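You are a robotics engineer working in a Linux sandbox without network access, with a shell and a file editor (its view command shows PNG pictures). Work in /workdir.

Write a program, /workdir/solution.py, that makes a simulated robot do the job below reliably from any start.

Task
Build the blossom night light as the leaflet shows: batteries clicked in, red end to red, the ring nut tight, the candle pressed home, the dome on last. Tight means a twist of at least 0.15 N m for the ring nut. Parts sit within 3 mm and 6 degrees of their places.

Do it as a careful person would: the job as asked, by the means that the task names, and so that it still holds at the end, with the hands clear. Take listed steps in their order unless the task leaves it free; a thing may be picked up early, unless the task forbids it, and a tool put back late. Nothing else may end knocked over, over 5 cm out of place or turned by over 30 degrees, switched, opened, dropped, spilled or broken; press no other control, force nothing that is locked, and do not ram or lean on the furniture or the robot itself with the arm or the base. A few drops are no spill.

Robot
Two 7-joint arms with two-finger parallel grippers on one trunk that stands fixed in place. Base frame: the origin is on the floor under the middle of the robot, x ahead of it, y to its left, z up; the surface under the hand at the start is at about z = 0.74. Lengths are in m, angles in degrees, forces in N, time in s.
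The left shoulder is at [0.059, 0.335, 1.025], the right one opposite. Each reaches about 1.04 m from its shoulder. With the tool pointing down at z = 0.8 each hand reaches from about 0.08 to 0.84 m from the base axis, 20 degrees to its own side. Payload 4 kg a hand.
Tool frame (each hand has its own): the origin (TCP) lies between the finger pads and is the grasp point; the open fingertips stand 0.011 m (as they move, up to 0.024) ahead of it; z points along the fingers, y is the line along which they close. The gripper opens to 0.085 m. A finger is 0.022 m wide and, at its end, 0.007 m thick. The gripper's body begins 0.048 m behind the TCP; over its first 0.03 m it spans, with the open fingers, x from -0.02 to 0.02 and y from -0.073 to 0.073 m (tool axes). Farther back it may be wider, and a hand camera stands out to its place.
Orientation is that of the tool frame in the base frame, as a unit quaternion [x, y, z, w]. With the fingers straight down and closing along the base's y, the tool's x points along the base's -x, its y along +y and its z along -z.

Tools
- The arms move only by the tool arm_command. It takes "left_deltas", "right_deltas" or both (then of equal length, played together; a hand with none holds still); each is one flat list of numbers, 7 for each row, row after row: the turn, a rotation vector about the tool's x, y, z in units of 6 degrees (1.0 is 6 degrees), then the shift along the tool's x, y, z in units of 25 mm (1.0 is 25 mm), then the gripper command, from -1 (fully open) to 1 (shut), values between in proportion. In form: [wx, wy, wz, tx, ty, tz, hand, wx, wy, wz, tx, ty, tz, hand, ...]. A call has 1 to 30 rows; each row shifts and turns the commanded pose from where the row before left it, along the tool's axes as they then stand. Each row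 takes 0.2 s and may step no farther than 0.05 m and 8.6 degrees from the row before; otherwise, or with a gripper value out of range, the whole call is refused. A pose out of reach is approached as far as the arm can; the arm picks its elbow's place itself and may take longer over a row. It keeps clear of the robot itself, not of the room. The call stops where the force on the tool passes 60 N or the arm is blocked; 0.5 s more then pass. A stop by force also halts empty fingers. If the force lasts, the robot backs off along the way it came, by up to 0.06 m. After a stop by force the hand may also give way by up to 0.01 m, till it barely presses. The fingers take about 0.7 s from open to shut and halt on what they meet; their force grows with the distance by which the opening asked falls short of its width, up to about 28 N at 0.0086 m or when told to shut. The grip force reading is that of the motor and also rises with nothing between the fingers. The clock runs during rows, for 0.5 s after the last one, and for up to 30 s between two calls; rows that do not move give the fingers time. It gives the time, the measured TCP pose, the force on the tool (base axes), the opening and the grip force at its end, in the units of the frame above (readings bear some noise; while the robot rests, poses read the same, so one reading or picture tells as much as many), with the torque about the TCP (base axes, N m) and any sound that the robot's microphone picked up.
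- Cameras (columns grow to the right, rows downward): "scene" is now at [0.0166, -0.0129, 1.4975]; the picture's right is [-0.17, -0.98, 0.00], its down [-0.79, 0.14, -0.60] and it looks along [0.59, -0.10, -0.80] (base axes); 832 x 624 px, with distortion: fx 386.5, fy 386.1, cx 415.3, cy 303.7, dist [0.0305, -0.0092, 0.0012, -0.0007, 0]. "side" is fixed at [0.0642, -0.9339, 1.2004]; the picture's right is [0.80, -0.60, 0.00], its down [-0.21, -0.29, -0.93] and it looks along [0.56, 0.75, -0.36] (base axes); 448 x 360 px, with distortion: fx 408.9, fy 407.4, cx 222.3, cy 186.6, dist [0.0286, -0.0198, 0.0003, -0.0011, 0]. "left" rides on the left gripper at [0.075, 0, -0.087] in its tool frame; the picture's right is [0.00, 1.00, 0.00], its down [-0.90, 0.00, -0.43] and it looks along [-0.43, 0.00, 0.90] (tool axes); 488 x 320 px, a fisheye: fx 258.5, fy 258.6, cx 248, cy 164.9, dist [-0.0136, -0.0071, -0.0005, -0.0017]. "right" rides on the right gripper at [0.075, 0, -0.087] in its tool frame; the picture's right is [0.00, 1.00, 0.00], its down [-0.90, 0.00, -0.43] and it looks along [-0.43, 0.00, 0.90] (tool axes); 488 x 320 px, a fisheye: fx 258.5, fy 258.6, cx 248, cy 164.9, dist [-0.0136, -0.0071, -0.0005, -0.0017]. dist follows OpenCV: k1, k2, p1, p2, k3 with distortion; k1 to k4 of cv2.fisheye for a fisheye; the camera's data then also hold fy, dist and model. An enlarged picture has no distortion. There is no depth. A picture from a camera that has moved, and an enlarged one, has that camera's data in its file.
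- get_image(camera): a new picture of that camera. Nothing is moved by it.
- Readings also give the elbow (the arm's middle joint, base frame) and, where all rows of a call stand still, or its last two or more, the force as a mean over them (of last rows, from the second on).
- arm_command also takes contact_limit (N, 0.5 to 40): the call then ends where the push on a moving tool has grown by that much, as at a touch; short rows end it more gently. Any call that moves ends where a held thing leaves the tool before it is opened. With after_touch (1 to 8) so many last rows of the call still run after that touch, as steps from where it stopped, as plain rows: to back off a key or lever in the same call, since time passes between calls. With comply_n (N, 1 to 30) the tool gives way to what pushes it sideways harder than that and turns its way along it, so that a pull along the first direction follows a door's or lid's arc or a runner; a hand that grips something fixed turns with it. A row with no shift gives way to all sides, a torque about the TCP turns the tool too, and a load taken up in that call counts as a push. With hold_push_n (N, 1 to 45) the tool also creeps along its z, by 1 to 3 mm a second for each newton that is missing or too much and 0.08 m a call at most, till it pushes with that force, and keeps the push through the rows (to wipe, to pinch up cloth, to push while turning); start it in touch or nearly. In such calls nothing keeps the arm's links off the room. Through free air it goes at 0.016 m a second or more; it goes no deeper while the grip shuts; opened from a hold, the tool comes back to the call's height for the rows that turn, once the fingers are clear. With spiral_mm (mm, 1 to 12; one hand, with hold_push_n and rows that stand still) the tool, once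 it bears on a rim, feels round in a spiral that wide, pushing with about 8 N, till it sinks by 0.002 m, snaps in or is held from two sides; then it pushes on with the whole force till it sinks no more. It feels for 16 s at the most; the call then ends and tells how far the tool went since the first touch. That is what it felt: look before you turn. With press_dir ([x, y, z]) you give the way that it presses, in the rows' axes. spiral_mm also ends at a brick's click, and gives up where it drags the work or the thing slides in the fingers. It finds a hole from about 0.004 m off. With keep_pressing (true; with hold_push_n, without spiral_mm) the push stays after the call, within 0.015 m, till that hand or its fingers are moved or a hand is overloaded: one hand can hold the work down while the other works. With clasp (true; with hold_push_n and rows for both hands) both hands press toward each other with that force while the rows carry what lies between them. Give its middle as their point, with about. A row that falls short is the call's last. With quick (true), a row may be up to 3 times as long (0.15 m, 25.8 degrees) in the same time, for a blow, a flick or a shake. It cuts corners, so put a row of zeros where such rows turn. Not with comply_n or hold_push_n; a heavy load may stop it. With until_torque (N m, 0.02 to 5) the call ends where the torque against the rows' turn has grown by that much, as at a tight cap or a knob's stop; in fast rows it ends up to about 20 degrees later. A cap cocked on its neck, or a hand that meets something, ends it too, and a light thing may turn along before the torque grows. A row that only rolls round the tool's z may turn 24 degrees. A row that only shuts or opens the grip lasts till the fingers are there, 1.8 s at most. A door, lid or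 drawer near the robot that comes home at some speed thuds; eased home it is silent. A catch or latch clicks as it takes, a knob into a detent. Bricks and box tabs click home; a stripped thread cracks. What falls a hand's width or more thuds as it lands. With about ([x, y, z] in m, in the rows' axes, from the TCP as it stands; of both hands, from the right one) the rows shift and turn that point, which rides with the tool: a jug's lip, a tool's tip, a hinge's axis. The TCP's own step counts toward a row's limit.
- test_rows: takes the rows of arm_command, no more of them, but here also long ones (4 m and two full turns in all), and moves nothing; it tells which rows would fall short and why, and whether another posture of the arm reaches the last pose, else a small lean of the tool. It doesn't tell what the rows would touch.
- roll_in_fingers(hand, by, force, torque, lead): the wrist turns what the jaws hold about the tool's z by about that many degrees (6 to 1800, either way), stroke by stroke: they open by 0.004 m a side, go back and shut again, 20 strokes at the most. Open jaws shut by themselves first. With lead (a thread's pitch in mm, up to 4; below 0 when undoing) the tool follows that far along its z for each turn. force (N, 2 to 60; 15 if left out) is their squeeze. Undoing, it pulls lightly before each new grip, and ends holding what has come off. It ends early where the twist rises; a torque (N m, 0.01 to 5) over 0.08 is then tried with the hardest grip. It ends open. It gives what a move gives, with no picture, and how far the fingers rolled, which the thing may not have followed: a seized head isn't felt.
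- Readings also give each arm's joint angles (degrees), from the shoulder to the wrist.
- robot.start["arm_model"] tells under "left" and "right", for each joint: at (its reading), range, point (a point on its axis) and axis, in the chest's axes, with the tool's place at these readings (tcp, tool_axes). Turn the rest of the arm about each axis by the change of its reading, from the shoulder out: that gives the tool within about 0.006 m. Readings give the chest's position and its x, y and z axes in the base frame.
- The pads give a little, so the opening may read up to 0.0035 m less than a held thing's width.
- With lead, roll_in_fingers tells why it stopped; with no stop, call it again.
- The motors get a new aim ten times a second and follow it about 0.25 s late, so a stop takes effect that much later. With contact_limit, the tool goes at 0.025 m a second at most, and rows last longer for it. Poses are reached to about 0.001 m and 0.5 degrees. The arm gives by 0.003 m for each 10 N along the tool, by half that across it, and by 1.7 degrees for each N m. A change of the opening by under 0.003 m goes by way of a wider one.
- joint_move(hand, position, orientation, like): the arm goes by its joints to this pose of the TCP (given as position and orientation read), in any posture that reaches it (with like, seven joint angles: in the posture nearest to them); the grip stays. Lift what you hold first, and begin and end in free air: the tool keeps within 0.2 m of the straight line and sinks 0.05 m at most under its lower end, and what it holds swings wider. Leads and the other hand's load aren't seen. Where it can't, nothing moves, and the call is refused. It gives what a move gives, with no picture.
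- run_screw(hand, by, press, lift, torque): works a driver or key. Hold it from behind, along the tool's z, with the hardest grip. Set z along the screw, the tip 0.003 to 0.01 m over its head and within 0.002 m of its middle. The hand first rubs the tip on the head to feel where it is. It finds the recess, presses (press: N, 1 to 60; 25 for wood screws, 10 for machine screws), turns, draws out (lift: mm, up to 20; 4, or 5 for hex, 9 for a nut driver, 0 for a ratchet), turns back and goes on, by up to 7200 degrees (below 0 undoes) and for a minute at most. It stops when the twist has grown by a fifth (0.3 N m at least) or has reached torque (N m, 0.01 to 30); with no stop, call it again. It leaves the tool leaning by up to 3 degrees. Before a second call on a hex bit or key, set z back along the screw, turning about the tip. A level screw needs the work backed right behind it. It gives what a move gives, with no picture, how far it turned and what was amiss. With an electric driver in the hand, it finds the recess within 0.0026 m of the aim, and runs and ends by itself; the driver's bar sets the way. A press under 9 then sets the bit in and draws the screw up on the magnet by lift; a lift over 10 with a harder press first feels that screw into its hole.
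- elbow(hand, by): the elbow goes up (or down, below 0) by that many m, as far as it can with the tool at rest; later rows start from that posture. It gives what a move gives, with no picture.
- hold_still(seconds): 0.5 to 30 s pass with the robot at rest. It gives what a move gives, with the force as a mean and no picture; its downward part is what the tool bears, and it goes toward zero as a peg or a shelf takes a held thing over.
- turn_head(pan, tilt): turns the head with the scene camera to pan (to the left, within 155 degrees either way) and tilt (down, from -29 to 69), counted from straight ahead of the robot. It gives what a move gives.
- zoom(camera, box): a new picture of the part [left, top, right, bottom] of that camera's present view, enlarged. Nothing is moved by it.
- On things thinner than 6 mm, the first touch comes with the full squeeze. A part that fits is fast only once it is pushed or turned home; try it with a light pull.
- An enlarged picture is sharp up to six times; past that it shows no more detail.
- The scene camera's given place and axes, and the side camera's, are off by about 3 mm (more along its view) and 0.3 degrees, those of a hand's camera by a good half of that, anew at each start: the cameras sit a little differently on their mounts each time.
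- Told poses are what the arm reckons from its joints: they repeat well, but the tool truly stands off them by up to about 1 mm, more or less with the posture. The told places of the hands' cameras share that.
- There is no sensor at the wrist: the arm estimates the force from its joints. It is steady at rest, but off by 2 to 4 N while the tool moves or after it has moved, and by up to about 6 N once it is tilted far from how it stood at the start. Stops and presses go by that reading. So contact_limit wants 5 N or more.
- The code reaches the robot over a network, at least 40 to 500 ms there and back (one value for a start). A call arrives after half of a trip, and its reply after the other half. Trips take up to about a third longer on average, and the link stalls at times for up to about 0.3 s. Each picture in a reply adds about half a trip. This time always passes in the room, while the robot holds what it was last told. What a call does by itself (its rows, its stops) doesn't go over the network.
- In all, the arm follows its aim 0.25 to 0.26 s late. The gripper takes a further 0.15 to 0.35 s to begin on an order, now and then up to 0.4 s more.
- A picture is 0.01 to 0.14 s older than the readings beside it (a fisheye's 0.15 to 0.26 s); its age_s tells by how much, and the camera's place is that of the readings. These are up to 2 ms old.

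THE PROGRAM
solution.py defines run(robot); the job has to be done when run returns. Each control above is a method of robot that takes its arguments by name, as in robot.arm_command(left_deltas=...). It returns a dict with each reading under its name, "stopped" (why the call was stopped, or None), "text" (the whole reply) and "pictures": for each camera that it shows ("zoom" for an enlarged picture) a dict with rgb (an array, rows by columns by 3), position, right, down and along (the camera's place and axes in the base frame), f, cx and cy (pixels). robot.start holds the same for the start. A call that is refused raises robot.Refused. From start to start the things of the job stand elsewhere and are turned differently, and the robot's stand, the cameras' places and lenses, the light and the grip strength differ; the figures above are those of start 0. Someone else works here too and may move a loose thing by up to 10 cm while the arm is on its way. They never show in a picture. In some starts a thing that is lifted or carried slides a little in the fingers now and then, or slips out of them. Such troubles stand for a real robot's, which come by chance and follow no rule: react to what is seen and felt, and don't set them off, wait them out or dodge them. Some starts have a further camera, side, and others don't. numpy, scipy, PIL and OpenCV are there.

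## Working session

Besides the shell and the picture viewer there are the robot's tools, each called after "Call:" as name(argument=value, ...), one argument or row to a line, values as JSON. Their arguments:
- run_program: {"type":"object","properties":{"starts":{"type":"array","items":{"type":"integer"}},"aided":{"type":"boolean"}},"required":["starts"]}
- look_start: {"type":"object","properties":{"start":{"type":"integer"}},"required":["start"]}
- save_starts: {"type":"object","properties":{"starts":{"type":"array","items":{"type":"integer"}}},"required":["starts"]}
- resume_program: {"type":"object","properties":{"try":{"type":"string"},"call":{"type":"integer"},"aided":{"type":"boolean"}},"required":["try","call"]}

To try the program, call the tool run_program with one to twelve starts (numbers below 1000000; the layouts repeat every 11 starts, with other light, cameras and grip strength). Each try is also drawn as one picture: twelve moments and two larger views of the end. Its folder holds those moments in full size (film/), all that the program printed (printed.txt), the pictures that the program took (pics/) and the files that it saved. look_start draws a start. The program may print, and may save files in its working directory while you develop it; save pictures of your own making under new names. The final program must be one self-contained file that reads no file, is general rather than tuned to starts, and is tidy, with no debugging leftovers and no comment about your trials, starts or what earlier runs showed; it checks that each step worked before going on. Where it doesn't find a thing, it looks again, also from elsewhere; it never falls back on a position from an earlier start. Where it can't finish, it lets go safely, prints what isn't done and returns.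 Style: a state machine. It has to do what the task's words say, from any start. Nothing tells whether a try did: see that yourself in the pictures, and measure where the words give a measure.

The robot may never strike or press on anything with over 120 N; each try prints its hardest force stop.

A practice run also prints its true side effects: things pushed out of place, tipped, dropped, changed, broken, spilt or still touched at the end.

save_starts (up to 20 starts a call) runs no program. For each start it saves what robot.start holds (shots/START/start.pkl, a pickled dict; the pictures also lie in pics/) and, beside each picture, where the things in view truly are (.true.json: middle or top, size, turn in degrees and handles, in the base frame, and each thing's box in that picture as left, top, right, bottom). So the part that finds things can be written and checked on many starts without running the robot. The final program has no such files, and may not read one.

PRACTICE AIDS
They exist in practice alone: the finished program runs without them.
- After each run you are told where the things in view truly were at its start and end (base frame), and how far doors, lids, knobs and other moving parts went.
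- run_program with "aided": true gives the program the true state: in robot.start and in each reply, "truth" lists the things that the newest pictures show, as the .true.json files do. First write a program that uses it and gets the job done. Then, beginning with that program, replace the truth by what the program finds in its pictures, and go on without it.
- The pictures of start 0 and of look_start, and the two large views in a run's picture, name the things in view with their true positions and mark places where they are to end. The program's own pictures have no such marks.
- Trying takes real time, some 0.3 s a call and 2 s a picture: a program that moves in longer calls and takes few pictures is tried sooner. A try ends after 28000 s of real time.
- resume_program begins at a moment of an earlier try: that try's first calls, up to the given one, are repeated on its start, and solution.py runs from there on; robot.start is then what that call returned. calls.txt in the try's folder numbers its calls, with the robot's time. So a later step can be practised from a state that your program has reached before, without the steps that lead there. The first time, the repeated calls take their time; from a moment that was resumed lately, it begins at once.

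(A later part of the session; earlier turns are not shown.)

```bash
cd /workdir; cat src/g_plan.py; sed -n 1,75p src/c_vision.py; cat ov.py inj.py
```

```text
# ---------------------------------------------------------------------------------------------------- planning

# Where along its axis a part is gripped, its width there, and how far the fingertips may reach past that point (mm).
GRIPS = {
    'leaf': (42, 29, (12,)), 'pink': (49, 40, (12, 6)), 'yellow': (49, 40, (12, 6)), 'candle': (52, 21, (10,)),
    'battery': (0, 14, (4,)), 'nut': (7, 31.5, (4,)), 'deck': (17, 32, (5,)), 'dome': (145, 27, (11,)),
}
PITCHES = sorted(range(-56, 57, 8), key=abs)


@dataclass
class Grasp:
    """A part in the fingers: its pose and the gripped point in the tool frame, its width, and the opening before and
    after the grip."""
    kind: str
    pose: Pose
    point: np.ndarray
    width: float
    opening: float
    closed: float = 0.0

    @property
    def blindness(self):
        """From 0 to 1, how much of a pick's stem its head hides from the hand's camera."""
        aside = between(HAND_CAMERA - self.pose.p, self.pose.axis)
        return float(np.clip((32 - aside) / 9, 0, 1)) * (self.kind in PICKS)


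@dataclass(eq=False)
class Place:
    """Where a part may go: a pose on the lamp, on the rack or in the room, whether any turn about the vertical will
    do, how far the tool may lean there and over what height it has to come straight down."""
    frame: str
    pose: Pose
    any_turn: bool
    lean: float
    drop: float = 0.035
    cost: float = 0.0
    slot: object = None


@dataclass
class Plan:
    """Who takes a part with which tool pose, and the tool pose at its place, in that place's frame."""
    cost: float
    arm: Arm
    take: Pose
    grasp: Grasp
    place: Place
    put: Pose


@dataclass
class Way:
    """A way to set the jaws on a part: its cost, the camera's heading, the gripped height and width, the room to spare
    (mm), the tool's roll about the part's axis, and how far the closing jaws turn the part."""
    cost: float
    facing: float
    height: float
    width: float
    spare: float = 14
    roll: float = 0
    skew: float = 0


def ways_to_grip(thing):
    height, width, _ = GRIPS[thing.kind]
    if not thing.lying:
        return [Way(0, facing, height, width) for facing in range(0, 360, 15)]
    if thing.inverted:
        return [Way(0, facing, 12, 12, 10) for facing in range(0, 360, 15)]
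    ways = []
    for facing in (heading(thing.pose.axis), heading(-thing.pose.axis)):
        ways += [Way(0, facing, height, width)]
        ways += [Way(0.5 + (roll / 9) ** 2, facing, height, width, 8, roll) for roll in (0, 9, -9, 18, -18)]
        if thing.kind == 'battery':
            ways += [Way(1 + (skew / 25) ** 2, facing + skew, height, width, 12 + (skew / 8.5) ** 2, skew=skew)
                     for skew in (15, -15, 30, -30, 45, -45)]
            ways += [Way(3, facing + 90, 0, 50, 12)]
        elif thing.kind in PICKS:
            ways += [Way(6, facing, 12, 12, 10)]
    return ways


def grasps(thing, pitch):
    """(cost, tool pose, grasp) for each way of gripping a part with the tool at a pitch. Over a low part, a leaning
    finger grips near its lower corner so as to stay off the floor."""
    depths, floor = GRIPS[thing.kind][2], max(thing.lowest, TABLE)
    for way, depth in itertools.product(ways_to_grip(thing), depths):
        point = thing.pose(Z * way.height * MM)
        gripped = thing.pose.turned(turn(Z, way.skew), point)
        rotation = turn(thing.pose.axis, way.roll) if thing.lying else swing(Z, thing.pose.axis)
        rotation = rotation @ tool_rotation(way.facing, pitch)
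        opening = (way.width + way.spare) * MM
        slope_x, slope_y, slope_z = np.abs(rotation[2])
        headroom = point[2] - floor - 1.5 * MM - (opening / 2 + 7.5 * MM) * slope_y
        inset = np.clip((headroom - 3 * MM * slope_z) / max(slope_x, 1e-6), 4 * MM, FINGER_WIDTH / 2)
        reach = min(depth * MM, (headroom - inset * slope_x) / slope_z)
        if reach > (5 if thing.kind in PICKS and way.height > 20 else 1.5) * MM:
            local = vec((inset - FINGER_WIDTH / 2) * np.sign(rotation[2, 0]), 0, tip(way.width * MM) - reach)
            tool = Pose(point - rotation @ local, rotation)
            if thing.kind == 'battery':
                # The fingers have to fit between the clips at the ends of its holder.
                tool += flat(rotation[:, 0]) * local[0]
            grasp = Grasp(thing.kind, tool.inverse() @ gripped, local, way.width * MM, opening)
            shallowness = (1 - reach / MM / depths[0]) * (thing.kind in PICKS)
            yield way.cost + 1.4 * shallowness + grasp.blindness, tool, grasp


def jaws_up(tool):
    """The steepest way up that keeps a part midway between the fingers."""
    return unit(Z - tool.R[:, 1] * tool.R[2, 1])


def standing_cost(arm, tool, openings, rise, room):
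    """What it costs an arm to come down to a tool pose and work its fingers there, or None where it cannot."""
    if arm.slack(tool + rise) < 6 * MM:
        return None
    costs = [arm.comfort(tool), arm.comfort(tool + rise)]
    if None in costs:
        return None
    clear = min(room.hand_clearance(tool, opening) for opening in openings)
    if norm(flat(rise)) > MM:
        clear = min(clear, room.hand_clearance(tool + rise, max(openings)))
    if clear < -2 * MM:
        return None
    snags = sum(tool.is_near(snag, 25 * MM, 20) for snag in arm.snags)
    return 12 * snags + max(costs) + 3 * max(0, 1 - clear / 0.008) ** 2 + 0.3 * max(0, 1 - clear / 0.03) + 20 * (clear < MM)


def put_poses(place, frame, grasp):
    """Tool poses that bring a gripped part to a place."""
    goal = frame @ place.pose
    tool = goal @ grasp.pose.inverse()
    if goal.tilt > 30:
        local = tool.axis @ goal.R
        plumb = heading(-Z @ goal.R) - heading(local)
        tools = [tool.turned(turn(goal.axis, plumb + roll), goal.p) for roll in (0, 6, -6, 12, -12)]
        return [tool for tool in tools if between(tool.axis, -Z) <= place.lean]
    if between(tool.axis, -Z) > place.lean:
        return []
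    if not place.any_turn:
        return [tool]
    step = 6 if place.frame == 'lamp' and grasp.kind in PICKS else 15 if place.frame != 'room' else 30
    return [tool.turned(turn(Z, facing - heading(tool.R[:, 1])), goal.p) for facing in np.arange(0, 360, step)]


def best_plan(thing, places, arms, frames, room, stay=None):
    """The best way to get a part to one of the places, or None. With stay, takes near that tool pose are preferred."""
    found, bound, cheapest = None, np.inf, min(place.cost for place in places)
    for pitch, arm in itertools.product(PITCHES, arms):
        leaning = (pitch / 16) ** 2 + cheapest
        if leaning > bound or (not thing.lying and abs(pitch) > max(place.lean for place in places)):
            continue
        takes = []
        for cost, tool, grasp in grasps(thing, pitch):
            standing = None if leaning + cost > bound else standing_cost(
                arm, tool, (grasp.opening, grasp.width), jaws_up(tool) * 0.025, room)
            if standing is not None:
                rolling = abs(arm.roll_at(tool) - arm.roll) / (500 if stay is None else 60)
                takes.append((leaning + cost + standing + rolling + (0 if stay is None else
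                              between(tool.axis, stay.axis) / 30), tool, grasp))
        tried = set()
        for (cost, tool, grasp), place in itertools.product(sorted(takes, key=lambda take: take[0]), places):
            key = (id(place), *np.round(grasp.pose.p, 3), *np.round(grasp.pose.axis, 2))
            cost += place.cost - cheapest
            if (place.any_turn and key in tried) or cost > bound:
                continue
            if place.frame != 'room' and grasp.width != GRIPS[thing.kind][1] * MM:
                continue
            tried.add(key)
            for put in put_poses(place, frames[place.frame], grasp):
                total = cost + (between(put.axis, -Z) / 16) ** 2
                standing = None if total > bound else standing_cost(
                    arm, put, (grasp.width, grasp.width + 5 * MM), Z * place.drop, room)
                total += np.inf if standing is None else standing + abs(arm.roll_at(put) - arm.roll_at(tool)) / 500
                if total < bound:
                    found, bound = Plan(total, arm, tool, grasp, place, frames[place.frame].inverse() @ put), total
    return found



def best_push(thing, arms, room):
    """An arm and the tool poses between which its shut fingers push a part to a more open spot, or None."""
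    body = np.vstack(pieces_of(thing.kind, thing.pose))
    centre, grip = (body.min(0) + body.max(0)) / 2, thing.pose(Z * GRIPS[thing.kind][0] * MM)
    hand = Pose(grip + Z * 0.02, tool_rotation(heading(thing.pose.axis)))(outside(round(GRIPS[thing.kind][1] * MM, 3)))
    around = level(centre, body[:, 2].min()) + lathe((2, 35))

    def drawback(path):
        distance = min(norm(flat(centre + path - arm.shoulder)) for arm in arms)
        astray = max(0, distance - 0.7) + max(0, 0.35 - centre[0] - path[0]) + max(0, abs(centre[1] + path[1]) - 0.45)
        return astray + 0.05 * norm(path) - room.clearance(hand + path) - room.clearance(around + path) / 2

    paths = [toward(angle) * length for angle in range(0, 360, 15) for length in (0.03, 0.06, 0.1, 0.14)]
    itself = Room([thing])
    for path in sorted(paths, key=drawback):
        steps = np.outer(np.arange(0, 1.01, 0.125), path)
        if min(room.clearance(body + step) for step in steps) < min(room.clearance(body), 0) - 3 * MM:
            continue
        for lean, aside, arm, facing, height in itertools.product(
                (0, 25, 40, 52), (0, 35, -35), arms, range(0, 360, 45), (3, 8)):
            rotation = turn(toward(heading(centre - arm.shoulder) + aside - 90), lean)
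            rotation = rotation @ tool_rotation(heading(path) + facing)
            start = Pose(level(centre, body[:, 2].min() + (height + lean / 5) * MM) - rotation @ Z * tip(0), rotation)
            if (aside and not lean) or arm.comfort(start) is None:
                continue
            while itself.clearance(start(outside(0.0))) < 3 * MM:
                start += unit(path) * -3 * MM
            costs = (standing_cost(arm, start + step, (0,), Z * 0.03, room) for step in steps)
            if all(cost is not None and cost < 10 for cost in costs):
                return arm, start, start + (path + unit(path) * 3 * MM)
    return None

# ------------------------------------------------------------------------------------------------------ vision

# Hue and saturation ranges, in a picture balanced so that the table is grey.
COLOURS = {
    'pink': (-34, -2, 0.22, 0.75), 'red': (-4, 9, 0.52, 2), 'walnut': (9, 25, 0.24, 0.92), 'pine': (25, 35, 0.26, 0.57),
    'gold': (34, 52, 0.47, 2), 'lime': (56, 125, 0.14, 2), 'green': (70, 125, 0.22, 2), 'cream': (18, 52, 0.1, 0.34),
    'flame': (28, 44, 0.57, 2), 'paper': (-40, 45, 0.045, 0.16), 'wood': (-15, 26, 0.11, 0.92),
}
GOLDEN = {'gold', 'brass', 'flame'}


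def ramp(value, width):
    return np.clip(value / width + 0.5, 0, 1)


def blur(image, sigma):
    return cv2.GaussianBlur(image, (0, 0), sigma)


class View:
    """A colour-balanced picture without distortion. Its pose has x to the right, y down and z along the view."""

    def __init__(self, rgb, pose, focal, centre):
        self.rgb, self.pose, self.focal, self.centre = rgb, pose, focal, np.asarray(centre, float)
        self.size = rgb.shape[1::-1]
        self.masks = {}
        self.hidden = []

    @property
    def matrix(self):
        return vec([self.focal, 0, self.centre[0]], [0, self.focal, self.centre[1]], [0, 0, 1]) @ self.pose.R.T

    def project(self, points):
        local = (np.asarray(points) - self.pose.p) @ self.pose.R
        return self.focal * local[..., :2] / np.maximum(local[..., 2:], MM) + self.centre

    def ray(self, pixel):
        return unit(self.pose.R @ vec(*(np.asarray(pixel) - self.centre), self.focal))

    def at_height(self, pixel, height):
        ray = self.ray(pixel)
        return self.pose.p + ray * (height - self.pose.p[2]) / ray[2]

    def shows(self, points, margin=0):
        pixels = self.project(points)
        return np.all((pixels > margin) & (pixels < np.array(self.size) - margin), axis=-1)

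    def redrawn(self, rotation, focal, centre, size):
        """The same picture as another camera at the same place would take it; black where nothing is seen."""
        other = View(np.zeros((size[1], size[0], 3), np.float32), Pose(self.pose.p, rotation), focal, centre)
        source = blur(self.rgb, 0.5 * self.focal / focal) if self.focal > 1.3 * focal else self.rgb
        other.hidden = self.hidden
        other.rgb = cv2.warpPerspective(source, other.matrix @ np.linalg.inv(self.matrix), tuple(size))
        return other

    def patch(self, point, radius, pixels):
        """A square view aimed at a point."""
        sight = point - self.pose.p
        return self.redrawn(swing(self.pose.axis, sight) @ self.pose.R, pixels / 2 * norm(sight) / radius,
                            [(pixels - 1) / 2] * 2, (pixels, pixels))

    def overhead(self, middle, half, step):
        """The level plane through a point as a map with x up and y to the left."""
        size = (int(2 * half[1] / step), int(2 * half[0] / step))
        offset = (middle - self.pose.p) / step
        centre = (np.array(size) - 1) / 2 + vec(offset[1], offset[0])
        return self.redrawn(np.column_stack([-Y, -X, -Z]), -offset[2], centre, size)

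    def mask(self, colour):
        """How well each pixel fits a colour, from 0 to 1."""
        if not self.masks:
            hue, saturation, value = cv2.split(cv2.cvtColor(blur(self.rgb, 0.7), cv2.COLOR_RGB2HSV))
            seen = cv2.erode((self.rgb.max(2) > 0).astype(np.float32), np.ones((5, 5)))
            self.masks = {'hue': (hue + 90) % 360 - 90, 'saturation': saturation * value / (value + 0.004),
                          'value': value, 'seen': seen}


# ---- development overlay
import re as _re, pickle as _pk, time as _time, traceback as _tb
HITCHES = 6
SKIP = {}
_LOG = open('log.txt', 'w', buffering=1)
_S = {'truth': [], 'call': 0, 'pic': 0, 't': 0, 'all': {}}
def log(*a): print(*a, file=_LOG)
def fv(v, k=1000, d=1): return '[' + ' '.join(f'{x*k:.{d}f}' for x in v) + ']'
_NAME = {'pink': 'blossom pick', 'yellow': 'blossom pick', 'leaf': 'leaf pick', 'battery': 'battery', 'nut': 'ring nut', 'candle': 'electric candle', 'deck': 'deck', 'dome': 'dome', 'base': 'lamp base'}
_MID = {'pink': 25.5, 'yellow': 25.5, 'leaf': 22, 'battery': 0, 'nut': 5.5, 'candle': 42.5, 'deck': 11, 'dome': 77.5, 'base': 32}
def versus(kind, pose, truth=None):
    c = pose(Z * _MID[kind] * MM)
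    s = f'{kind} {fv(c)} y{pose.yaw:.1f} t{pose.tilt:.1f} h{heading(pose.axis):.0f}'
    ts = [t for t in (truth or _S['truth']) if t['name'] == _NAME[kind]]
    if ts:
        t = min(ts, key=lambda t: norm(np.array(t['centre']) - c))
        s += f" ERR {fv(c - t['centre'])} true y{t['yaw']:.0f} t{t['tilt']}"
    return s
class Spy:
    def __init__(s, robot): s._r = robot; s.start = robot.start; s.Refused = robot.Refused
    def __getattr__(s, name):
        f = getattr(s._r, name)
        def call(**k):
            r = f(**k); _S['call'] += 1
            if 'truth' in r and r.get('pictures'): _S['truth'] = r['truth']
            if r.get('pictures'):
                _S['pic'] += 1; log(f"  #{_S['call']} pic {k.get('camera')}")
            elif 'time' in r:
                _S['t'] = r['time']
                h = k.get('hand') or ('left' if 'left_deltas' in k else 'right')
                p = Pose(np.array(r[h + '_position']), Rotation.from_quat(r[h + '_orientation']).as_matrix())
                o = {a: b for a, b in k.items() if 'deltas' not in a and a != 'press_dir'}
                n = len(k.get(h + '_deltas', [])) // 7
                extra = ' '.join(l for l in r['text'].split('\n') if (l.split(':')[0].strip() not in r or 'heard' in l or 'out of reach' in l) and l.strip())
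                extra = _re.sub(r'stopped in row (\d+) \(\w+ hand\): ', r'STOP\1 ', extra); extra = _re.sub(r'; the commanded pose (is now the measured one|now lies on[^.]*\.?)', '', extra).replace('the force on the tool changed by as much as was asked', 'touch')[:200]
                o = ' '.join(f'{a[:4]}{b}' for a, b in o.items())
                arm = _S['job'].arms[h == 'right'] if 'job' in _S else None
                log(f"  #{_S['call']} {r['time']:.0f}s {h[0]}{n} {fv(p.p)} f{heading(p.R[:,0]):.0f} l{between(p.axis,-Z):.0f} op{r[h+'_opening']*1000:.1f} F{fv(r[h+'_ft_force'],1,0)} j7 {r[h+'_joint angles'][0]:.0f},{r[h+'_joint angles'][1]:.0f},{r[h+'_joint angles'][6]:.0f}/{arm.side*arm.roll_at(p) if arm else 0:.0f} {o} {extra or r['stopped'] or ''}")
            return r
        return call
def _after(cls, name, report):
    f = getattr(cls, name)
    def g(self, *a, **k):
        t0 = _time.process_time(); r = f(self, *a, **k)
        try: report(self, r, _time.process_time() - t0, *a)
        except Exception: log(_tb.format_exc())
        return r
    setattr(cls, name, g)
def _show(j, p, thing):
    if p is None: return f'NO PLAN {thing.kind} {fv(thing.pose.p)}'
    put = j.frames[p.place.frame] @ p.put
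    return f'plan {thing.kind} {fv(thing.pose.p, d=0)} t{thing.pose.tilt:.0f} {p.arm.name} c{p.cost:.1f} w{p.grasp.width*1000:.0f} take f{heading(p.take.R[:,0]):.0f} l{between(p.take.axis,-Z):.0f} -> {p.place.frame} {p.place.slot or ""} f{heading(put.R[:,0]):.0f} l{between(put.axis,-Z):.0f}'
_DUMP = open('cases.pkl', 'wb')
def _dump(what, **k): _pk.dump(dict(what=what, **k), _DUMP); _DUMP.flush()
def inhand(arm):
    ts = [t for t in _S['truth'] if t['name'] == _NAME[arm.held.kind]]
    if not ts: return ''
    t = min(ts, key=lambda t: norm(np.array(t['centre']) - arm.pose.p))
    return 'TRUEin ' + fv(arm.pose.inverse()(t['centre']))
_look = Camera.look
def _lk(self, *a):
    v = _look(self, *a)
    j = _S['job']; P = lambda p: p and (p.p, p.R); arm = {a.name: a for a in j.arms}.get(self.name)
    v.call = _S['call']
    _dump('view', call=v.call, cam=self.name, pose=P(v.pose), f=v.focal, c=v.centre, balance=self.balance, hidden=v.hidden, truth=_S['truth'], tool=P(v.mount), opening=arm and arm.opening,
          held=arm and arm.held and (arm.held.kind, P(arm.held.pose), arm.held.point, arm.held.width), lamp=P(j.lamp), boards={k: P(p) for k, p in j.boards.items()},
          fitted={k: (t.kind, P(t.pose)) for k, t in j.fitted.items()}, loose=[(t.kind, P(t.pose)) for t in j.loose], why=[f.name for f in _tb.extract_stack()][-6:-1],
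          arms={k: x for k, x in j.readings.items() if k.startswith(('left_', 'right_'))}, point=a[0])
    if self.name == 'scene':
        for t in _S['truth']: _S['all'][(t['name'], *np.round(t['centre'], 2))] = t
    return v
Camera.look = _lk
_ov = Bench.overview
def _ovw(self): _S['all'] = {}; return _ov(self)
Bench.overview = _ovw
_after(Bench, 'survey', lambda j, r, dt, *a: log(f'survey {dt:.0f}s boards', {k: (fv(p.p), round(p.yaw, 1)) for k, p in j.boards.items()}, *['\n   ' + versus(t.kind, t.pose, list(_S['all'].values())) + f' s{t.score:.2f}' for t in j.loose + [Thing('base', j.lamp)]]))
_after(Camera, 'calibrate', lambda c, r, dt, s, *a: log('calib', c.name, fv(c.error.p), fv(np.degrees(cv2.Rodrigues(c.error.R)[0].ravel()), 1, 2), [len(x[1]) for x in s], 'place', fv(r.p), round(r.yaw, 1), 'balance', c.balance))
_after(Bench, 'measure', lambda j, r, dt, arm, t, h: log(f'measure {dt:.0f}s', versus(t.kind, t.pose)))
_after(Bench, 'watch_lamp', lambda j, r, dt, *a: log(f'lamp {dt:.0f}s', versus('base', j.lamp), '|', versus('deck', j.lamp + Z * RIM_TOP) if 'deck' in j.fitted else ''))
_after(Bench, 'glance_at_lamp', lambda j, r, dt, *a: log(f'glance {dt:.0f}s', versus('base', j.lamp)))
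_after(Bench, 'watch_rack', lambda j, r, dt, *a: log('rack', fv(j.boards['rack'].p), round(j.boards['rack'].yaw, 1)))
_after(Bench, 'watch_load', lambda j, r, dt, arm, *a: log(f'load {r is not None}', versus(arm.held.kind, arm.pose @ arm.held.pose), 'in', fv(arm.held.pose(Z * _MID[arm.held.kind] * MM)), fv(arm.held.pose.axis[:2], 57.3), inhand(arm)))
_after(Bench, 'sight_axis', lambda j, r, dt, arm: log('sight', versus(arm.held.kind, arm.pose @ arm.held.pose), fv(arm.held.pose.axis[:2], 57.3), inhand(arm)))
_after(Job, 'plan_for', lambda j, r, dt, t, *a: log(_show(j, r, t), f'{dt:.0f}s'))
_after(Job, 'sits', lambda j, r, dt, v, t, *a: log('sits', r, versus(t.kind, j.lamp @ t.pose)))
_fit = fit
def fit(matches, *a, **k):
    r = _fit(matches, *a, **k)
    if matches[0].pixels >= 96 and _S.get('job') and _S['job'].head and matches[0].view.pose.p[2] < 1.4: log(f'    fit {matches[0].kind} {r[1]:.2f}')
    return r
for _n in ('prepare', 'fit_battery', 'fit_deck', 'fit_nut', 'tighten', 'fit_candle', 'fit_leaf', 'fit_blossom', 'inspect', 'fit_dome', 'recover', 'finish'):
    def _mk(n, f):
        def g(self):
            log(f"=== {n} at {_S['t']:.0f}s call {_S['call']}")
            try: return f(self)
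            except Exception as e:
                log('!!!', repr(e)); 
                if not isinstance(e, Hitch): log(_tb.format_exc())
                raise
        return g
    setattr(Job, _n, _mk(_n, getattr(Job, _n)))
def run(robot):
    j = _S['job'] = Job(Spy(robot))
    j.MAX_HITCHES = HITCHES
    for name, state in SKIP.items(): setattr(j, name, lambda state=state: getattr(State, state))
    j.run()
    print('robot time', round(_S['t']), 'calls', _S['call'], 'pics', _S['pic'])

# ---- fault injection (practice only)
_I = {}
_getattr = Spy.__getattr__
def _spy(s, name):
    f = _getattr(s, name)
    def call(**k):
        j = _S['job']; key = next((x for x in k if x.endswith('deltas')), None)
        arm = key and j.arms[key.startswith('right')]
        stack = [x.name for x in _tb.extract_stack()]
        if arm and arm.held and 'travel' in stack and 'approach' in stack and 'park' not in stack and len(k[key]) > 35:
            kind = 'blossom' if arm.held.kind in BLOSSOMS else arm.held.kind
            n, p = _I['drops'].get(kind, (0, 0))
            if n and _I['rng'].random() < p:
                _I['drops'][kind] = (n - 1, p)
                rows = np.array(k[key]).reshape(-1, 7)[:26]
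                at = len(rows) if _I['rng'].random() < .4 else _I['rng'].integers(2, len(rows))
                rows = np.vstack([rows[:at + 3], np.zeros((4, 7))]); rows[:, 6] = 1
                rows[at:, 6] = max(-1, 1 - 2 * (arm.opening + .012) / .085)
                log(f'INJECT {kind} row {at} of {len(k[key]) // 7}')
                k[key] = [float(x) for x in rows.ravel()]
                r = dict(f(**k)); r['text'] += ' left the tool'; arm.asked = r[arm.name + '_opening']
                return r
        return f(**k)
    return call
Spy.__getattr__ = _spy
Arm.load_has_slid = property(lambda self: abs(self.opening - self.held.closed) > 0.4 * MM or self.held.blindness > 0)
_run = run
def run(robot):
    seed = int(sum(abs(x) for x in list(robot.start['left_position']) + list(robot.start['right_position'])) * 1e4) + int(robot.start['pictures']['scene']['rgb'].sum() % 1000)
    _I['rng'] = np.random.default_rng(seed)
    if _I['rng'].random() < EARLY:
        log('scenario early'); _I['drops'] = {'battery': (1, .5), 'deck': (1, .9), 'nut': (1, .9), 'candle': (1, 1)}
        SKIP.update(fit_leaf='DOME'); _I['drops']['dome'] = (1, 1)
    else:
        log('scenario late'); _I['drops'] = {'leaf': (2, .4), 'blossom': (3, .5)}
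        SKIP.update(fit_battery='DECK')
    _run(robot)
EARLY = .45
```

```bash
cd /workdir; sed -n 75,239p src/c_vision.py; grep -n 'def tool_rotation' -A8 src/*.py; grep -n 'def tip' -A4 src/*.py; cat t_f56.py t_meas.py
```

```text
                          'value': value, 'seen': seen}
        if colour not in self.masks:
            self.masks[colour] = self.classify(colour).astype(np.float32) * self.masks['seen']
        return self.masks[colour]

    def classify(self, colour):
        hue, saturation, value = (self.masks[name] for name in ('hue', 'saturation', 'value'))
        if colour == 'grey':
            return ramp(0.09 - saturation, 0.04) * (1 - self.mask('dark'))
        if colour == 'slate':
            return ramp(0.085 - saturation, 0.04)
        if colour == 'dark':
            return ramp(0.5 - self.shade(40 * MM), 0.15) * ramp(0.35 - saturation, 0.15)
        if colour == 'pit':
            return ramp(0.68 - self.shade(9 * MM), 0.25)
        if colour == 'brass':
            glare = ramp(value - max(0.93, 1.4 * np.median(value)), 0.06) * ((saturation < 0.12) | (abs(hue - 45) < 20))
            return np.maximum(self.mask('gold'), glare)
        low, high, pale, vivid = COLOURS[colour]
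        softness = min(0.07, pale)
        if colour == 'green':
            # A pick's green is deeper or bluer than the deck's, which turns yellower where shade deepens it.
            pale = np.maximum(0.48 - 0.02 * (hue - 80), pale)
        in_hue = ramp(np.minimum(hue - low, high - hue), 3)
        return in_hue * ramp(np.minimum(saturation - pale, vivid - saturation), softness)

    def shade(self, width):
        """Each pixel's brightness as a share of that around it, for dark spots up to a width."""
        size = int(width * self.focal * max(-self.pose.axis[2], 0.6) / max(self.pose.p[2] - TABLE - 0.03, 0.08)) | 1
        value = self.masks['value']
        return value / (cv2.morphologyEx(blur(value, 1), cv2.MORPH_CLOSE, np.ones((size, size))) + 1e-3)

    def blobs(self, colour, least, most, skip=None):
        """Pixel centres of the patches of a colour whose area on the table is in a range (mm²), largest first."""
        mask = (self.mask(colour) > 0.5) & ~self.outline(self.hidden)
        mask = cv2.morphologyEx((mask if skip is None else mask & ~skip).astype(np.uint8), cv2.MORPH_CLOSE,
                                np.ones((3, 3)))
        _, _, stats, centres = cv2.connectedComponentsWithStats(mask)
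        areas = stats[1:, cv2.CC_STAT_AREA] * ((self.pose.p[2] - TABLE) / self.focal / MM) ** 2
        return [centres[i + 1] for i in np.argsort(-areas) if least <= areas[i] <= most]

    def outline(self, pieces, grow=0):
        """The pixels covered by convex pieces, each given as points in the room."""
        canvas = np.zeros(self.size[::-1], np.uint8)
        for points in pieces:
            cv2.fillConvexPoly(canvas, cv2.convexHull(self.project(points).round().astype(np.int32)), 1)
        return cv2.dilate(canvas, np.ones((2 * grow + 1,) * 2)) > 0


def pieces_of(kind, pose):
    return [pose(points) for _, points in SHAPES[kind]]


def hull_of(kind, pose, like=None):
    """The pieces of a thing, or only those that may be taken for some colour, made a little larger."""
    return [np.vstack([pose(points) + d * 2 * MM for d in (X, -X, Y, -Y)])
            for colour, points in SHAPES[kind] if like in (None, colour) or {like, colour} <= GOLDEN]


def stitched(views):
    """One overhead map of the table from several views out of the same place."""
    maps = [view.overhead(vec(0.63, -0.05, TABLE), (0.45, 0.68), MM) for view in views]
    for other in maps[1:]:
        seen = cv2.erode((other.rgb.max(2) > 0).astype(np.uint8), np.ones((5, 5))) > 0
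        maps[0].rgb[seen] = other.rgb[seen]
    return maps[0]


def filled(mask, gap):
    """A soft mask with its narrow gaps and its holes closed."""
    disc = cv2.getStructuringElement(cv2.MORPH_ELLIPSE, (gap, gap))
    solid = ndimage.binary_fill_holes(cv2.morphologyEx((mask > 0.5).astype(np.uint8), cv2.MORPH_CLOSE, disc))
    return np.maximum(mask, cv2.erode(solid.astype(np.float32), np.ones((3, 3))))


class Match:
    """Compares the drawing of a kind of thing, or of a list of pieces, with the colours in one view. It ignores what
    hidden pieces cover and, where other things are behind it, their colours."""

    def __init__(self, kind, view, pose, margin=12 * MM, pixels=96, hidden=(), behind=()):
        self.pieces = SHAPES[kind] if isinstance(kind, str) else kind
        self.colours = sorted({colour for colour, _ in self.pieces})
        self.points = np.vstack([points for _, points in self.pieces])
        self.ends = np.cumsum([0] + [len(points) for _, points in self.pieces])
        self.middles = np.array([points.mean(0) for _, points in self.pieces])
        middle = (self.points.min(0) + self.points.max(0)) / 2
        radius = np.linalg.norm(self.points - middle, axis=1).max() + margin
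        self.view = view.patch(pose(middle), radius, 2 * pixels)
        self.step = radius / pixels * 2
        self.kind, self.pixels = kind, pixels
        masks = [self.view.mask(colour) for colour in self.colours]
        if kind not in ('nut', 'dome'):
            open_work = ('green', 'pit', 'wood') if kind == 'lamp' else ('green', 'pit')
            masks = [mask if colour in open_work else filled(mask, 7) for colour, mask in zip(self.colours, masks)]
        seen = self.view.mask('seen') * ~self.view.outline([*hidden, *view.hidden], 2)
        alike = [[piece for thing in behind for piece in hull_of(thing.kind, thing.pose, colour)] for colour in self.colours]
        self.seen = self.shrink(np.dstack([seen * ~self.view.outline(pieces, 2) for pieces in alike]))
        self.observed = self.shrink(np.dstack(masks)) * self.seen

    def shrink(self, image):
        small = cv2.resize(image.astype(np.float32), (self.pixels,) * 2, interpolation=cv2.INTER_AREA)
        return small.reshape(self.pixels, self.pixels, -1)

    def draw(self, pose):
        corners = (self.view.project(pose(self.points)) * 16).round().clip(-1e6, 1e6).astype(np.int32)
        canvas = np.zeros((2 * self.pixels, 2 * self.pixels, len(self.colours)), np.uint8)
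        for i in np.argsort(-np.linalg.norm(pose(self.middles) - self.view.pose.p, axis=1)):
            paint = [255 * (colour == self.pieces[i][0]) for colour in self.colours]
            cv2.fillConvexPoly(canvas, cv2.convexHull(corners[self.ends[i]:self.ends[i + 1]]), paint, cv2.LINE_8, 4)
        return self.shrink(canvas) / 255 * self.seen

    def misfit(self, pose, sigma):
        return blur(self.draw(pose) - self.observed, sigma).ravel()

    def doubt(self, pose, sigma):
        """The misfit that is to be expected from an outline that is off by a third of a millimetre."""
        edges = np.gradient(blur(self.draw(pose), sigma), axis=(0, 1))
        return norm(np.ravel(edges)) * 0.25 * MM / self.step

    def score(self, pose):
        """1 where the drawing covers its colours and nothing else, 0 where it is beside them."""
        drawn = self.draw(pose)
        near = cv2.dilate(drawn.max(2), np.ones((7, 7)))[..., None]
        return float(np.minimum(drawn, self.observed).sum() / (np.maximum(drawn, self.observed * near).sum() + 1))


def shifts(*directions):
    """Freedoms of a fit: shifts, each as long as it is uncertain."""
    return [(np.asarray(d, float), np.zeros(3)) for d in directions]


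def turns(*axes):
    """Freedoms of a fit: turns about axes, each as long (degrees) as it is uncertain."""
    return [(np.zeros(3), np.radians(a)) for a in axes]


def fit(matches, pose, freedoms, pivot=None, sigmas=(4, 4, 2, 2, 1, 1, 1)):
    """Moves a pose within its freedoms until its drawing lies on the pictures. Returns the pose and its score."""
    moves, spins = (np.array(part) for part in zip(*freedoms))
    pivot = pose.p if pivot is None else pivot
    lever = np.linalg.norm(pose(matches[0].points) - pivot, axis=1).max()
    probes = matches[0].step / (np.linalg.norm(moves, axis=1) + lever * np.linalg.norm(spins, axis=1))

    def moved(amounts):
        return pose.turned(cv2.Rodrigues(amounts @ spins)[0], pivot) + amounts @ moves

    def misfit(amounts, sigma):
        return np.concatenate([match.misfit(moved(amounts), sigma) for match in matches] + [doubt * amounts])

    amounts = np.zeros(len(freedoms))
    for sigma in sigmas:
        doubt = max(match.doubt(moved(amounts), sigma) for match in matches) + 0.1
        error = misfit(amounts, sigma)
        slopes = np.array([(misfit(amounts + probe, sigma) - misfit(amounts - probe, sigma)) / (2 * probe.sum())
                           for probe in np.diag(probes * max(0.6, sigma / 2))])
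        step = -np.linalg.solve(slopes @ slopes.T, slopes @ error)
        amounts = min((amounts + k * step for k in (0, 0.5, 1, 1.7)), key=lambda a: norm(misfit(a, sigma)))
    return moved(amounts), float(np.mean([match.score(moved(amounts)) for match in matches]))


def sliding(reach=20 * MM, yaw=0):
    """Freedoms of a thing that stays on its support."""
    return shifts(X * reach, Y * reach) + (turns(Z * yaw) if yaw else [])


src/e_room.py:13:def tool_rotation(facing, pitch=0.0):
src/e_room.py-14-    """Fingers down with the camera on the side of a heading; a positive pitch tips them away from that side."""
src/e_room.py-15-    return turn(Z, facing) @ np.diag([1.0, -1.0, -1.0]) @ turn(Y, -pitch)
src/e_room.py-16-
src/e_room.py-17-
src/e_room.py-18-def finger_sections(opening):
src/e_room.py-19-    """Cross-sections (half width, inner y, outer y, z) of one finger and its links from the tip back."""
src/e_room.py-20-    pad, end = opening / 2, tip(opening)
src/e_room.py-21-    knuckle = -0.063 - 0.28 * opening
src/e_room.py:8:def tip(opening):
src/e_room.py-9-    """How far the fingertips stand ahead of the tool's origin."""
src/e_room.py-10-    return 0.0243 - 0.0571 + np.sqrt(0.0571 ** 2 - max(0.0, opening / 2 - 0.006) ** 2)
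src/e_room.py-11-
src/e_room.py-12-
from cases import *
for c in cases('023_start56'):
    if 'search' in c.why and c.call<600 or c.call in (541,543):
        b=c.bench(); v=c.view
        if not v.shows(b.lamp.p+Z*.04,20): continue
        o=v.overhead(c.point,(0.25,0.25),0.8*MM)
        known=[t for t in b.loose+b.built if t.kind!='deck' and not (t.kind=='pink' and t.lying)]
        for label_,skip in (('all',o.outline([p for t in known for p in pieces_of(t.kind,t.pose)],3)),('like',o.outline([p for t in known for p in hull_of(t.kind,t.pose,'pink')],3))):
            for px in o.blobs('pink',50,6000,skip):
                if norm(flat(o.at_height(px,.78)-b.lamp.p))>.1: continue
                a=identify('pink',[o],o,px,b.fixtures); d=identify('pink',[o],o,px,b.fixtures,[t for t in known if t.kind in MARKS])
                print(c.tag,label_,len(o.blobs('pink',150,6000,skip)),fv(a.middle),round(a.score,2),round(a.pose.tilt),'|',fv(d.middle),round(d.score,2),round(d.pose.tilt),round(heading(d.pose.axis)))
from cases import *
"""t_meas.py pattern [kinds]: reruns measure_loose on the recorded pairs of views"""
cs=[c for c in cases(sys.argv[1]) if 'two_views' in c.why]
kinds=sys.argv[2].split(',') if len(sys.argv)>2 else list(MARKS)
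for a,b in zip(cs,cs[1:]):
    if a.run!=b.run or not np.allclose(a.point,b.point) or b.call-a.call>4: continue
    bn=b.bench()
    th=min(bn.loose,key=lambda t:norm(t.pose(Z*GRIPS[t.kind][0]*MM*.8)-b.point))
    if th.kind not in kinds: continue
    t0=time.time(); pose,score=measure_loose(th,[a.view,b.view],bn.fixtures,[t for t in bn.built if t.kind in MARKS])
    c=pose(Z*MID[th.kind]*MM); t=b.true(th.kind,c) or a.true(th.kind,c)
    e=c-t['centre'] if t else np.zeros(3)
    if os.environ.get('A') or norm(e)>2.7*MM or score<.7 or (th.kind in PICKS and abs(pose.tilt-t['tilt'])>5):
        print(b.tag,th.kind,f's{score:.2f} t{pose.tilt:.0f}/{t and t["tilt"]}',fv(e),f'{time.time()-t0:.1f}s')
```

```bash
cd /workdir; cat src/e_room.py | sed -n 1,124p; cat t_sur2.py cases.py
```

```text
# --------------------------------------------------------------------------------------------------- clearance

FINGER_WIDTH = 22 * MM
HAND_CAMERA = vec(75, 0, -87) * MM
AMPLE = 30 * MM


def tip(opening):
    """How far the fingertips stand ahead of the tool's origin."""
    return 0.0243 - 0.0571 + np.sqrt(0.0571 ** 2 - max(0.0, opening / 2 - 0.006) ** 2)


def tool_rotation(facing, pitch=0.0):
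    """Fingers down with the camera on the side of a heading; a positive pitch tips them away from that side."""
    return turn(Z, facing) @ np.diag([1.0, -1.0, -1.0]) @ turn(Y, -pitch)


def finger_sections(opening):
    """Cross-sections (half width, inner y, outer y, z) of one finger and its links from the tip back."""
    pad, end = opening / 2, tip(opening)
    knuckle = -0.063 - 0.28 * opening
    return [(0.011, pad, pad + 0.0075, end), (0.011, pad, pad + 0.013, end - 0.036),
            (0.0135, pad, pad + 0.027, end - 0.0445), (0.0135, pad, pad + 0.0315, end - 0.051),
            (0.0135, 0.02, 0.061 + 0.12 * opening, knuckle)]


def finger_pieces(opening):
    """Convex pieces, in the tool frame, of what the hand hides from its own camera."""
    sections = [[vec(sx * half, y, z) for sx in (-1, 1) for y in (inner, outer)]
                for half, inner, outer, z in finger_sections(opening)]
    link = [vec(x, y, z) for x in (-0.02, 0.02) for y, z in (
        (opening / 2, tip(opening) - 0.04), (opening / 2 + 0.015, tip(opening) - 0.04), (0.007, -0.07), (0.02, -0.07))]
    pieces = [np.array(a + b) for a, b in zip(sections, sections[1:])] + [np.array(link)]
    return [piece * vec(1, side, 1) for piece in pieces for side in (-1, 1)]


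@functools.lru_cache(maxsize=None)
def outside(opening):
    """Points on the outside of the hand and the wrist in the tool frame."""
    points = []
    sections = np.array(finger_sections(opening))
    for a, b in zip(sections, sections[1:]):
        for half, inner, outer, z in np.linspace(a, b, 5):
            points += [(x, y, z) for x in np.linspace(-half, half, 4) for y in (inner, (inner + outer) / 2, outer)]
    for y, z in np.linspace((opening / 2 + 0.008, tip(opening) - 0.04), (0.013, -0.075), 5):
        points += [(x, y + dy, z) for x in (-0.02, 0.02) for dy in (-0.006, 0.006)]
    points = np.vstack([points, np.array(points) * vec(1, -1, 1)])
    body = lathe((-62, 20), (-78, 34), *[(-z, 39 if z < 140 else 47) for z in range(95, 380, 18)])
    boxes = [block((56, 75, 94), (-15, 0, 15), (-106, -87, -68)),
             block((-65, -48), range(-24, 25, 12), range(-185, -109, 15)),
             block((55, 70, 85), range(-51, 52, 17), (-200, -180, -160))]
    return np.vstack([points, body, *boxes])


class Room:
    """What stands on the table, as upright rings and boxes, and how far points are from it."""

    def __init__(self, things):
        self.rings, self.boxes = [], []
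        for thing in things:
            self.add(thing.kind, thing.pose)
        self.rings = np.array(self.rings).reshape(-1, 5)

    def ring(self, point, outer, top, inner=-1000):
        self.rings.append([point[0], point[1], inner * MM, outer * MM, point[2] + top * MM])

    def add(self, kind, pose):
        boxes = {'rack': ((0, 0, 18), (118, 56), 0), 'rest': ((0, 0, 6), (115, 37.5), 0),
                 'leaflet': ((95, 0, 140), (100, 215), 1.4)}
        if kind in boxes:
            middle, half, slope = boxes[kind]
            self.boxes.append((Pose(pose(vec(*middle) * MM), pose.R).inverse(), vec(*half) * MM, slope))
        if kind == 'rest':
            self.ring(pose(X * 90 * MM), 11, 20)
            for peg in block((-35, -17, 17, 35), (-18, 18), (0,)):
                self.ring(pose(peg), 3, 10)
        elif kind == 'base':
            self.ring(pose.p, 90, 30, inner=61)
            self.ring(pose.p, 9, 64)
            self.ring(pose(KEY), 3, 43)
            self.ring(pose(SWITCH), 12, 22)
        elif kind in BEADS:
            for height, radius in BEADS[kind]:
                self.ring(pose(Z * height * MM), radius, radius * np.sin(np.radians(pose.tilt)))

    def hand_clearance(self, tool, opening):
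        """The hand's distance from the things and, but for its fingertips, from the table."""
        points = outside(round(opening, 3))
        placed = tool(points)
        return min(self.clearance(placed), placed[points[:, 2] < -0.02, 2].min() - TABLE - 5 * MM)

    def clearance(self, points):
        """The least distance, up to AMPLE, from the points to what stands on the table; negative inside."""
        least = AMPLE
        for inverse, half, slope in self.boxes:
            x, y, z = inverse(points).T
            beside = np.maximum(np.abs(x) - half[0], np.abs(y) - half[1])
            least = min(least, gap(beside, (z - slope * x) / np.hypot(1, slope)))
        low, high = points.min(0), points.max(0)
        apart = np.maximum(low[:2] - self.rings[:, :2], self.rings[:, :2] - high[:2]).max(1) - self.rings[:, 3]
        x, y, inner, outer, top = self.rings[np.maximum(apart, low[2] - self.rings[:, 4]) < least].T
        if len(top):
            points = points[points[:, 2] < top.max() + AMPLE]
            radius = np.sqrt((points[:, :1] - x) ** 2 + (points[:, 1:2] - y) ** 2)
            least = min(least, gap(np.maximum(radius - outer, inner - radius), points[:, 2:] - top))
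        return least


def gap(beside, above):
    outer = np.maximum(beside, 0) ** 2 + np.maximum(above, 0) ** 2
    return float(np.sqrt(outer.min()) + min(np.maximum(beside, above).min(), 0))


# Round parts as (height, radius) pairs in mm along their axes.
BEADS = {
    'dome': ((85, 81), (112, 72), (131, 50), (155, 14)), 'deck': ((10, 75), (22, 16)), 'nut': ((11, 16),),
    'leaf': ((3, 4), (13, 6), (24, 6), (34, 11), (44, 15.5)),
    'pink': ((3, 4), (13, 6), (24, 4), (36, 8), (50, 20.5)),
    'yellow': ((3, 4), (13, 6), (24, 4), (36, 8), (50, 20.5)),
    'battery': ((-19, 8), (-6, 8), (6, 8), (19, 8)),
    'candle': ((6, 6), (20, 11), (34, 11), (48, 11), (62, 11), (74, 5), (85, 5)),
}


"""survey on recorded overview sets (runs with cases.pkl and the 010 set)"""
from cases import *
from lay import layout
from dev import load
class Fake:
    class Refused(Exception): pass
def old(n):
    cs=[load(f) for f in sorted(glob.glob(f'runs/010_start{n}/pics/*.png'))[4:11]]
    cam=Camera(None,'scene',cs[0])
    vs=[View(np.maximum(c['rgb'],1).astype(np.float32)/255,Camera.told(c),c['f'],[c['cx'],c['cy']]) for c in cs[1:]]
    cam.balance_on(vs,table_grid(.015)); return vs,cam.balance
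def report(tag,b,truth,dt):
    out=[]; used=set()
    for t in b.loose+[Thing('base',b.lamp)]:
        c=t.pose(Z*MID[t.kind]*MM); ts=[x for x in truth if x['name']==NAME[t.kind]]
        if not ts: out.append('GHOST '+t.kind+fv(c)); continue
        x=min(ts,key=lambda x:norm(np.array(x['centre'])-c)); e=norm(np.array(x['centre'])-c)*1000; used.add(tuple(x['centre']))
        bad=e>14 or (t.kind in PICKS+('candle',) and (x['tilt']>30)!=t.lying)
        if t.kind in('base','deck'): out.append('%s e%.0f y%.1f'%(t.kind,e,wrap(t.pose.yaw-x['yaw'])))
        elif bad or t.score<.6: out.append('%s%s%s e%.0f s%.2f'%('BAD ' if bad else '',t.kind,'~'*t.lying,e,t.score))
    miss=[x['name']+fv(x['centre'],1000,0) for x in truth if x['name'] in NAME.values() and tuple(x['centre']) not in used and not any(norm(flat(np.array(x['centre'])-t.middle))<.02 for t in b.built)]
    print(tag,'%.0fs'%dt,len(b.loose),list(b.boards),' | '.join(out),'MISSING' if miss else '',*miss)
if __name__=='__main__':
  if sys.argv[1]=='old':
    for n in (0,2,3,4,5,7,8,9,10):
        b=Bench.__new__(Job); b.dome_taken=False; b.lamp=None; b.fitted={}; b.loose=[]; b.boards={}; vs,bal=old(n); t0=time.time(); b.survey(vs); report(f'{n} {fv(bal,1,2)}',b,layout(n),time.time()-t0)
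  else:
    cs=[c for c in cases(sys.argv[1]) if 'overview' in c.why or '_ovw' in c.why]
    for i in range(0,len(cs)-5,6):
        g=cs[i:i+6]; b=g[0].bench()
        if not b.lamp: continue
        truth={(x['name'],*np.round(x['centre'],2)):x for c in g for x in c.truth}; t0=time.time(); b.survey([c.view for c in g]); report(g[0].tag+' fitted %d'%len(b.fitted),b,list(truth.values()),time.time()-t0)
import pickle,build,sys,time,glob,os
exec(build.source())
from pic import path,sheet
np.set_printoptions(precision=2,suppress=True,linewidth=160)
NAME = {'pink': 'blossom pick', 'yellow': 'blossom pick', 'leaf': 'leaf pick', 'battery': 'battery', 'nut': 'ring nut', 'candle': 'electric candle', 'deck': 'deck', 'dome': 'dome', 'base': 'lamp base'}
MID = {'pink': 25.5, 'yellow': 25.5, 'leaf': 22, 'battery': 0, 'nut': 5.5, 'candle': 42.5, 'deck': 11, 'dome': 77.5, 'base': 32}
def fv(v, k=1000, d=1): return '[' + ' '.join(f'{x*k:.{d}f}' for x in v) + ']'
class Case:
    def __init__(s,run,d): s.__dict__.update(d); s.run=run; s.d=d; s.tool=Pose(*d['tool']); s.lamp=d['lamp'] and Pose(*d['lamp'])
    @property
    def view(s):
        rgb=cv2.imread(path(s.run,s.call))[:,:,::-1]
        v=View(np.maximum(rgb,1).astype(np.float32)/255/s.balance,Pose(*s.pose),s.f,s.c)
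        v.hidden=[s.tool(p) for p in finger_pieces(s.opening+(2*MM if s.held else 0))] if s.cam!='scene' else s.hidden
        return v
    def true(s,kind,near=None):
        ts=[t for t in s.truth if t['name']==NAME[kind]]
        if not ts: return None
        return min(ts,key=lambda t:norm(np.array(t['centre'])-(s.point if near is None else near)))
    def truepose(s,kind,near=None):
        t=s.true(kind,near)
        if t is None: return None
        c=np.array(t['centre'])
        if kind=='battery': return Pose(c,turn(Z,t['yaw']+90+180*(t['tilt']>90))@turn(Y,90))
        return upright(c-Z*MID[kind]*MM,t['yaw'])
    def bench(s):
        b=Bench.__new__(Job); b.dome_taken=False; b.lamp=s.lamp; b.boards={k:Pose(*p) for k,p in s.boards.items()}
        b.fitted={k:Thing(t[0],Pose(*t[1])) for k,t in s.fitted.items()}; b.loose=[Thing(k,Pose(*p)) for k,p in s.loose]; return b
    @property
    def tag(s): return f'{s.run[1:3]}s{s.run[9:]}#{s.call}'
def cases(pattern,why=None):
    out=[]
    for r in sorted(glob.glob('/workdir/runs/'+pattern)):
        if not os.path.exists(r+'/cases.pkl'): continue
        f=open(r+'/cases.pkl','rb')
        while True:
            try: d=pickle.load(f)
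            except Exception: break
            c=Case(os.path.basename(r),d)
            if why is None or why in c.why: out.append(c)
    return out
def bgr(view,gain=None):
    g=gain or 0.9/np.percentile(view.rgb.max(2),98)
    return np.ascontiguousarray((np.clip(view.rgb*g,0,1)**.8*255).astype(np.uint8)[:,:,::-1])
def draw(im,view,pieces,col=(0,255,255)):
    for p in pieces: cv2.polylines(im,[cv2.convexHull((view.project(p)*16).round().astype(np.int32))],True,col,1,cv2.LINE_AA,4)
    return im
def label(im,t): cv2.putText(im,t,(3,14),0,.5,(255,255,255),1,cv2.LINE_AA); return im
```

```bash
cd /workdir; grep -n '#41[6-9]\|#42[0-9]\|!!!' runs/023_start57/log.txt | tail -n 22 | cut -c1-330; python3 t_j.py 023_start57 415 426 | head -20; cat t_j.py
```

```text
537:!!! Hitch('the leaf left the fingers')
572:!!! Hitch('forced nudge')
665:!!! Hitch('the pink left the fingers')
785:!!! Hitch('forced nudge')
823:!!! Hitch('the pink left the fingers')
854:  #416 693s l0 [429.2 670.7 1049.9] f40 l0 op54.0 F[2 -1 1] j7 -38,27,6/-11 handleft posi[0.43, 0.67, 1.05] orie[0.9396926207859084, 0.3420201433256687, 0.0, 0.0] like[-40, 25, 0, 85, 0, 70, 0] 
855:  #417 699s l25 [412.1 14.5 805.1] f-35 l32 op54.0 F[1 -0 2] j7 78,42,-66/-132  
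856:  #418 702s l2 [411.9 16.5 768.2] f-35 l32 op54.0 F[0 -2 2] j7 79,50,-65/-142 cont8 
857:  #419 703s l1 [412.0 16.2 768.0] f-35 l32 op40.4 F[0 0 1] j7 79,50,-65/-142  
858:  #420 pic left
861:  #421 705s l5 [411.4 16.6 813.5] f-35 l32 op40.4 F[1 -1 1] j7 78,40,-68/-130  
862:  #422 709s l11 [410.8 16.5 1019.9] f-35 l32 op40.4 F[2 0 -1] j7 116,19,-150/-51  
863:!!! Refused('it found no way there; nothing moved')
909:!!! Refused('it found no way there; nothing moved')
951:!!! Refused('it found no way there; nothing moved')
993:!!! Refused('it found no way there; nothing moved')
1035:!!! Refused('it found no way there; nothing moved')
420 left [78.8, 50.2, 48.1, 134.0, 44.9, -36.8, -65.2] [0.1312, 0.0112, 1.29] [412.0 16.2 768.0] [ 0.43 -0.3  -0.85]
from cases import *
for c in cases(sys.argv[1]):
    if int(sys.argv[2])<=c.call<=int(sys.argv[3]) and c.cam!='scene':
        print(c.call,c.cam,c.arms[c.cam+'_joint angles'],c.arms[c.cam+'_elbow'],fv(c.tool.p),c.tool.axis)
```

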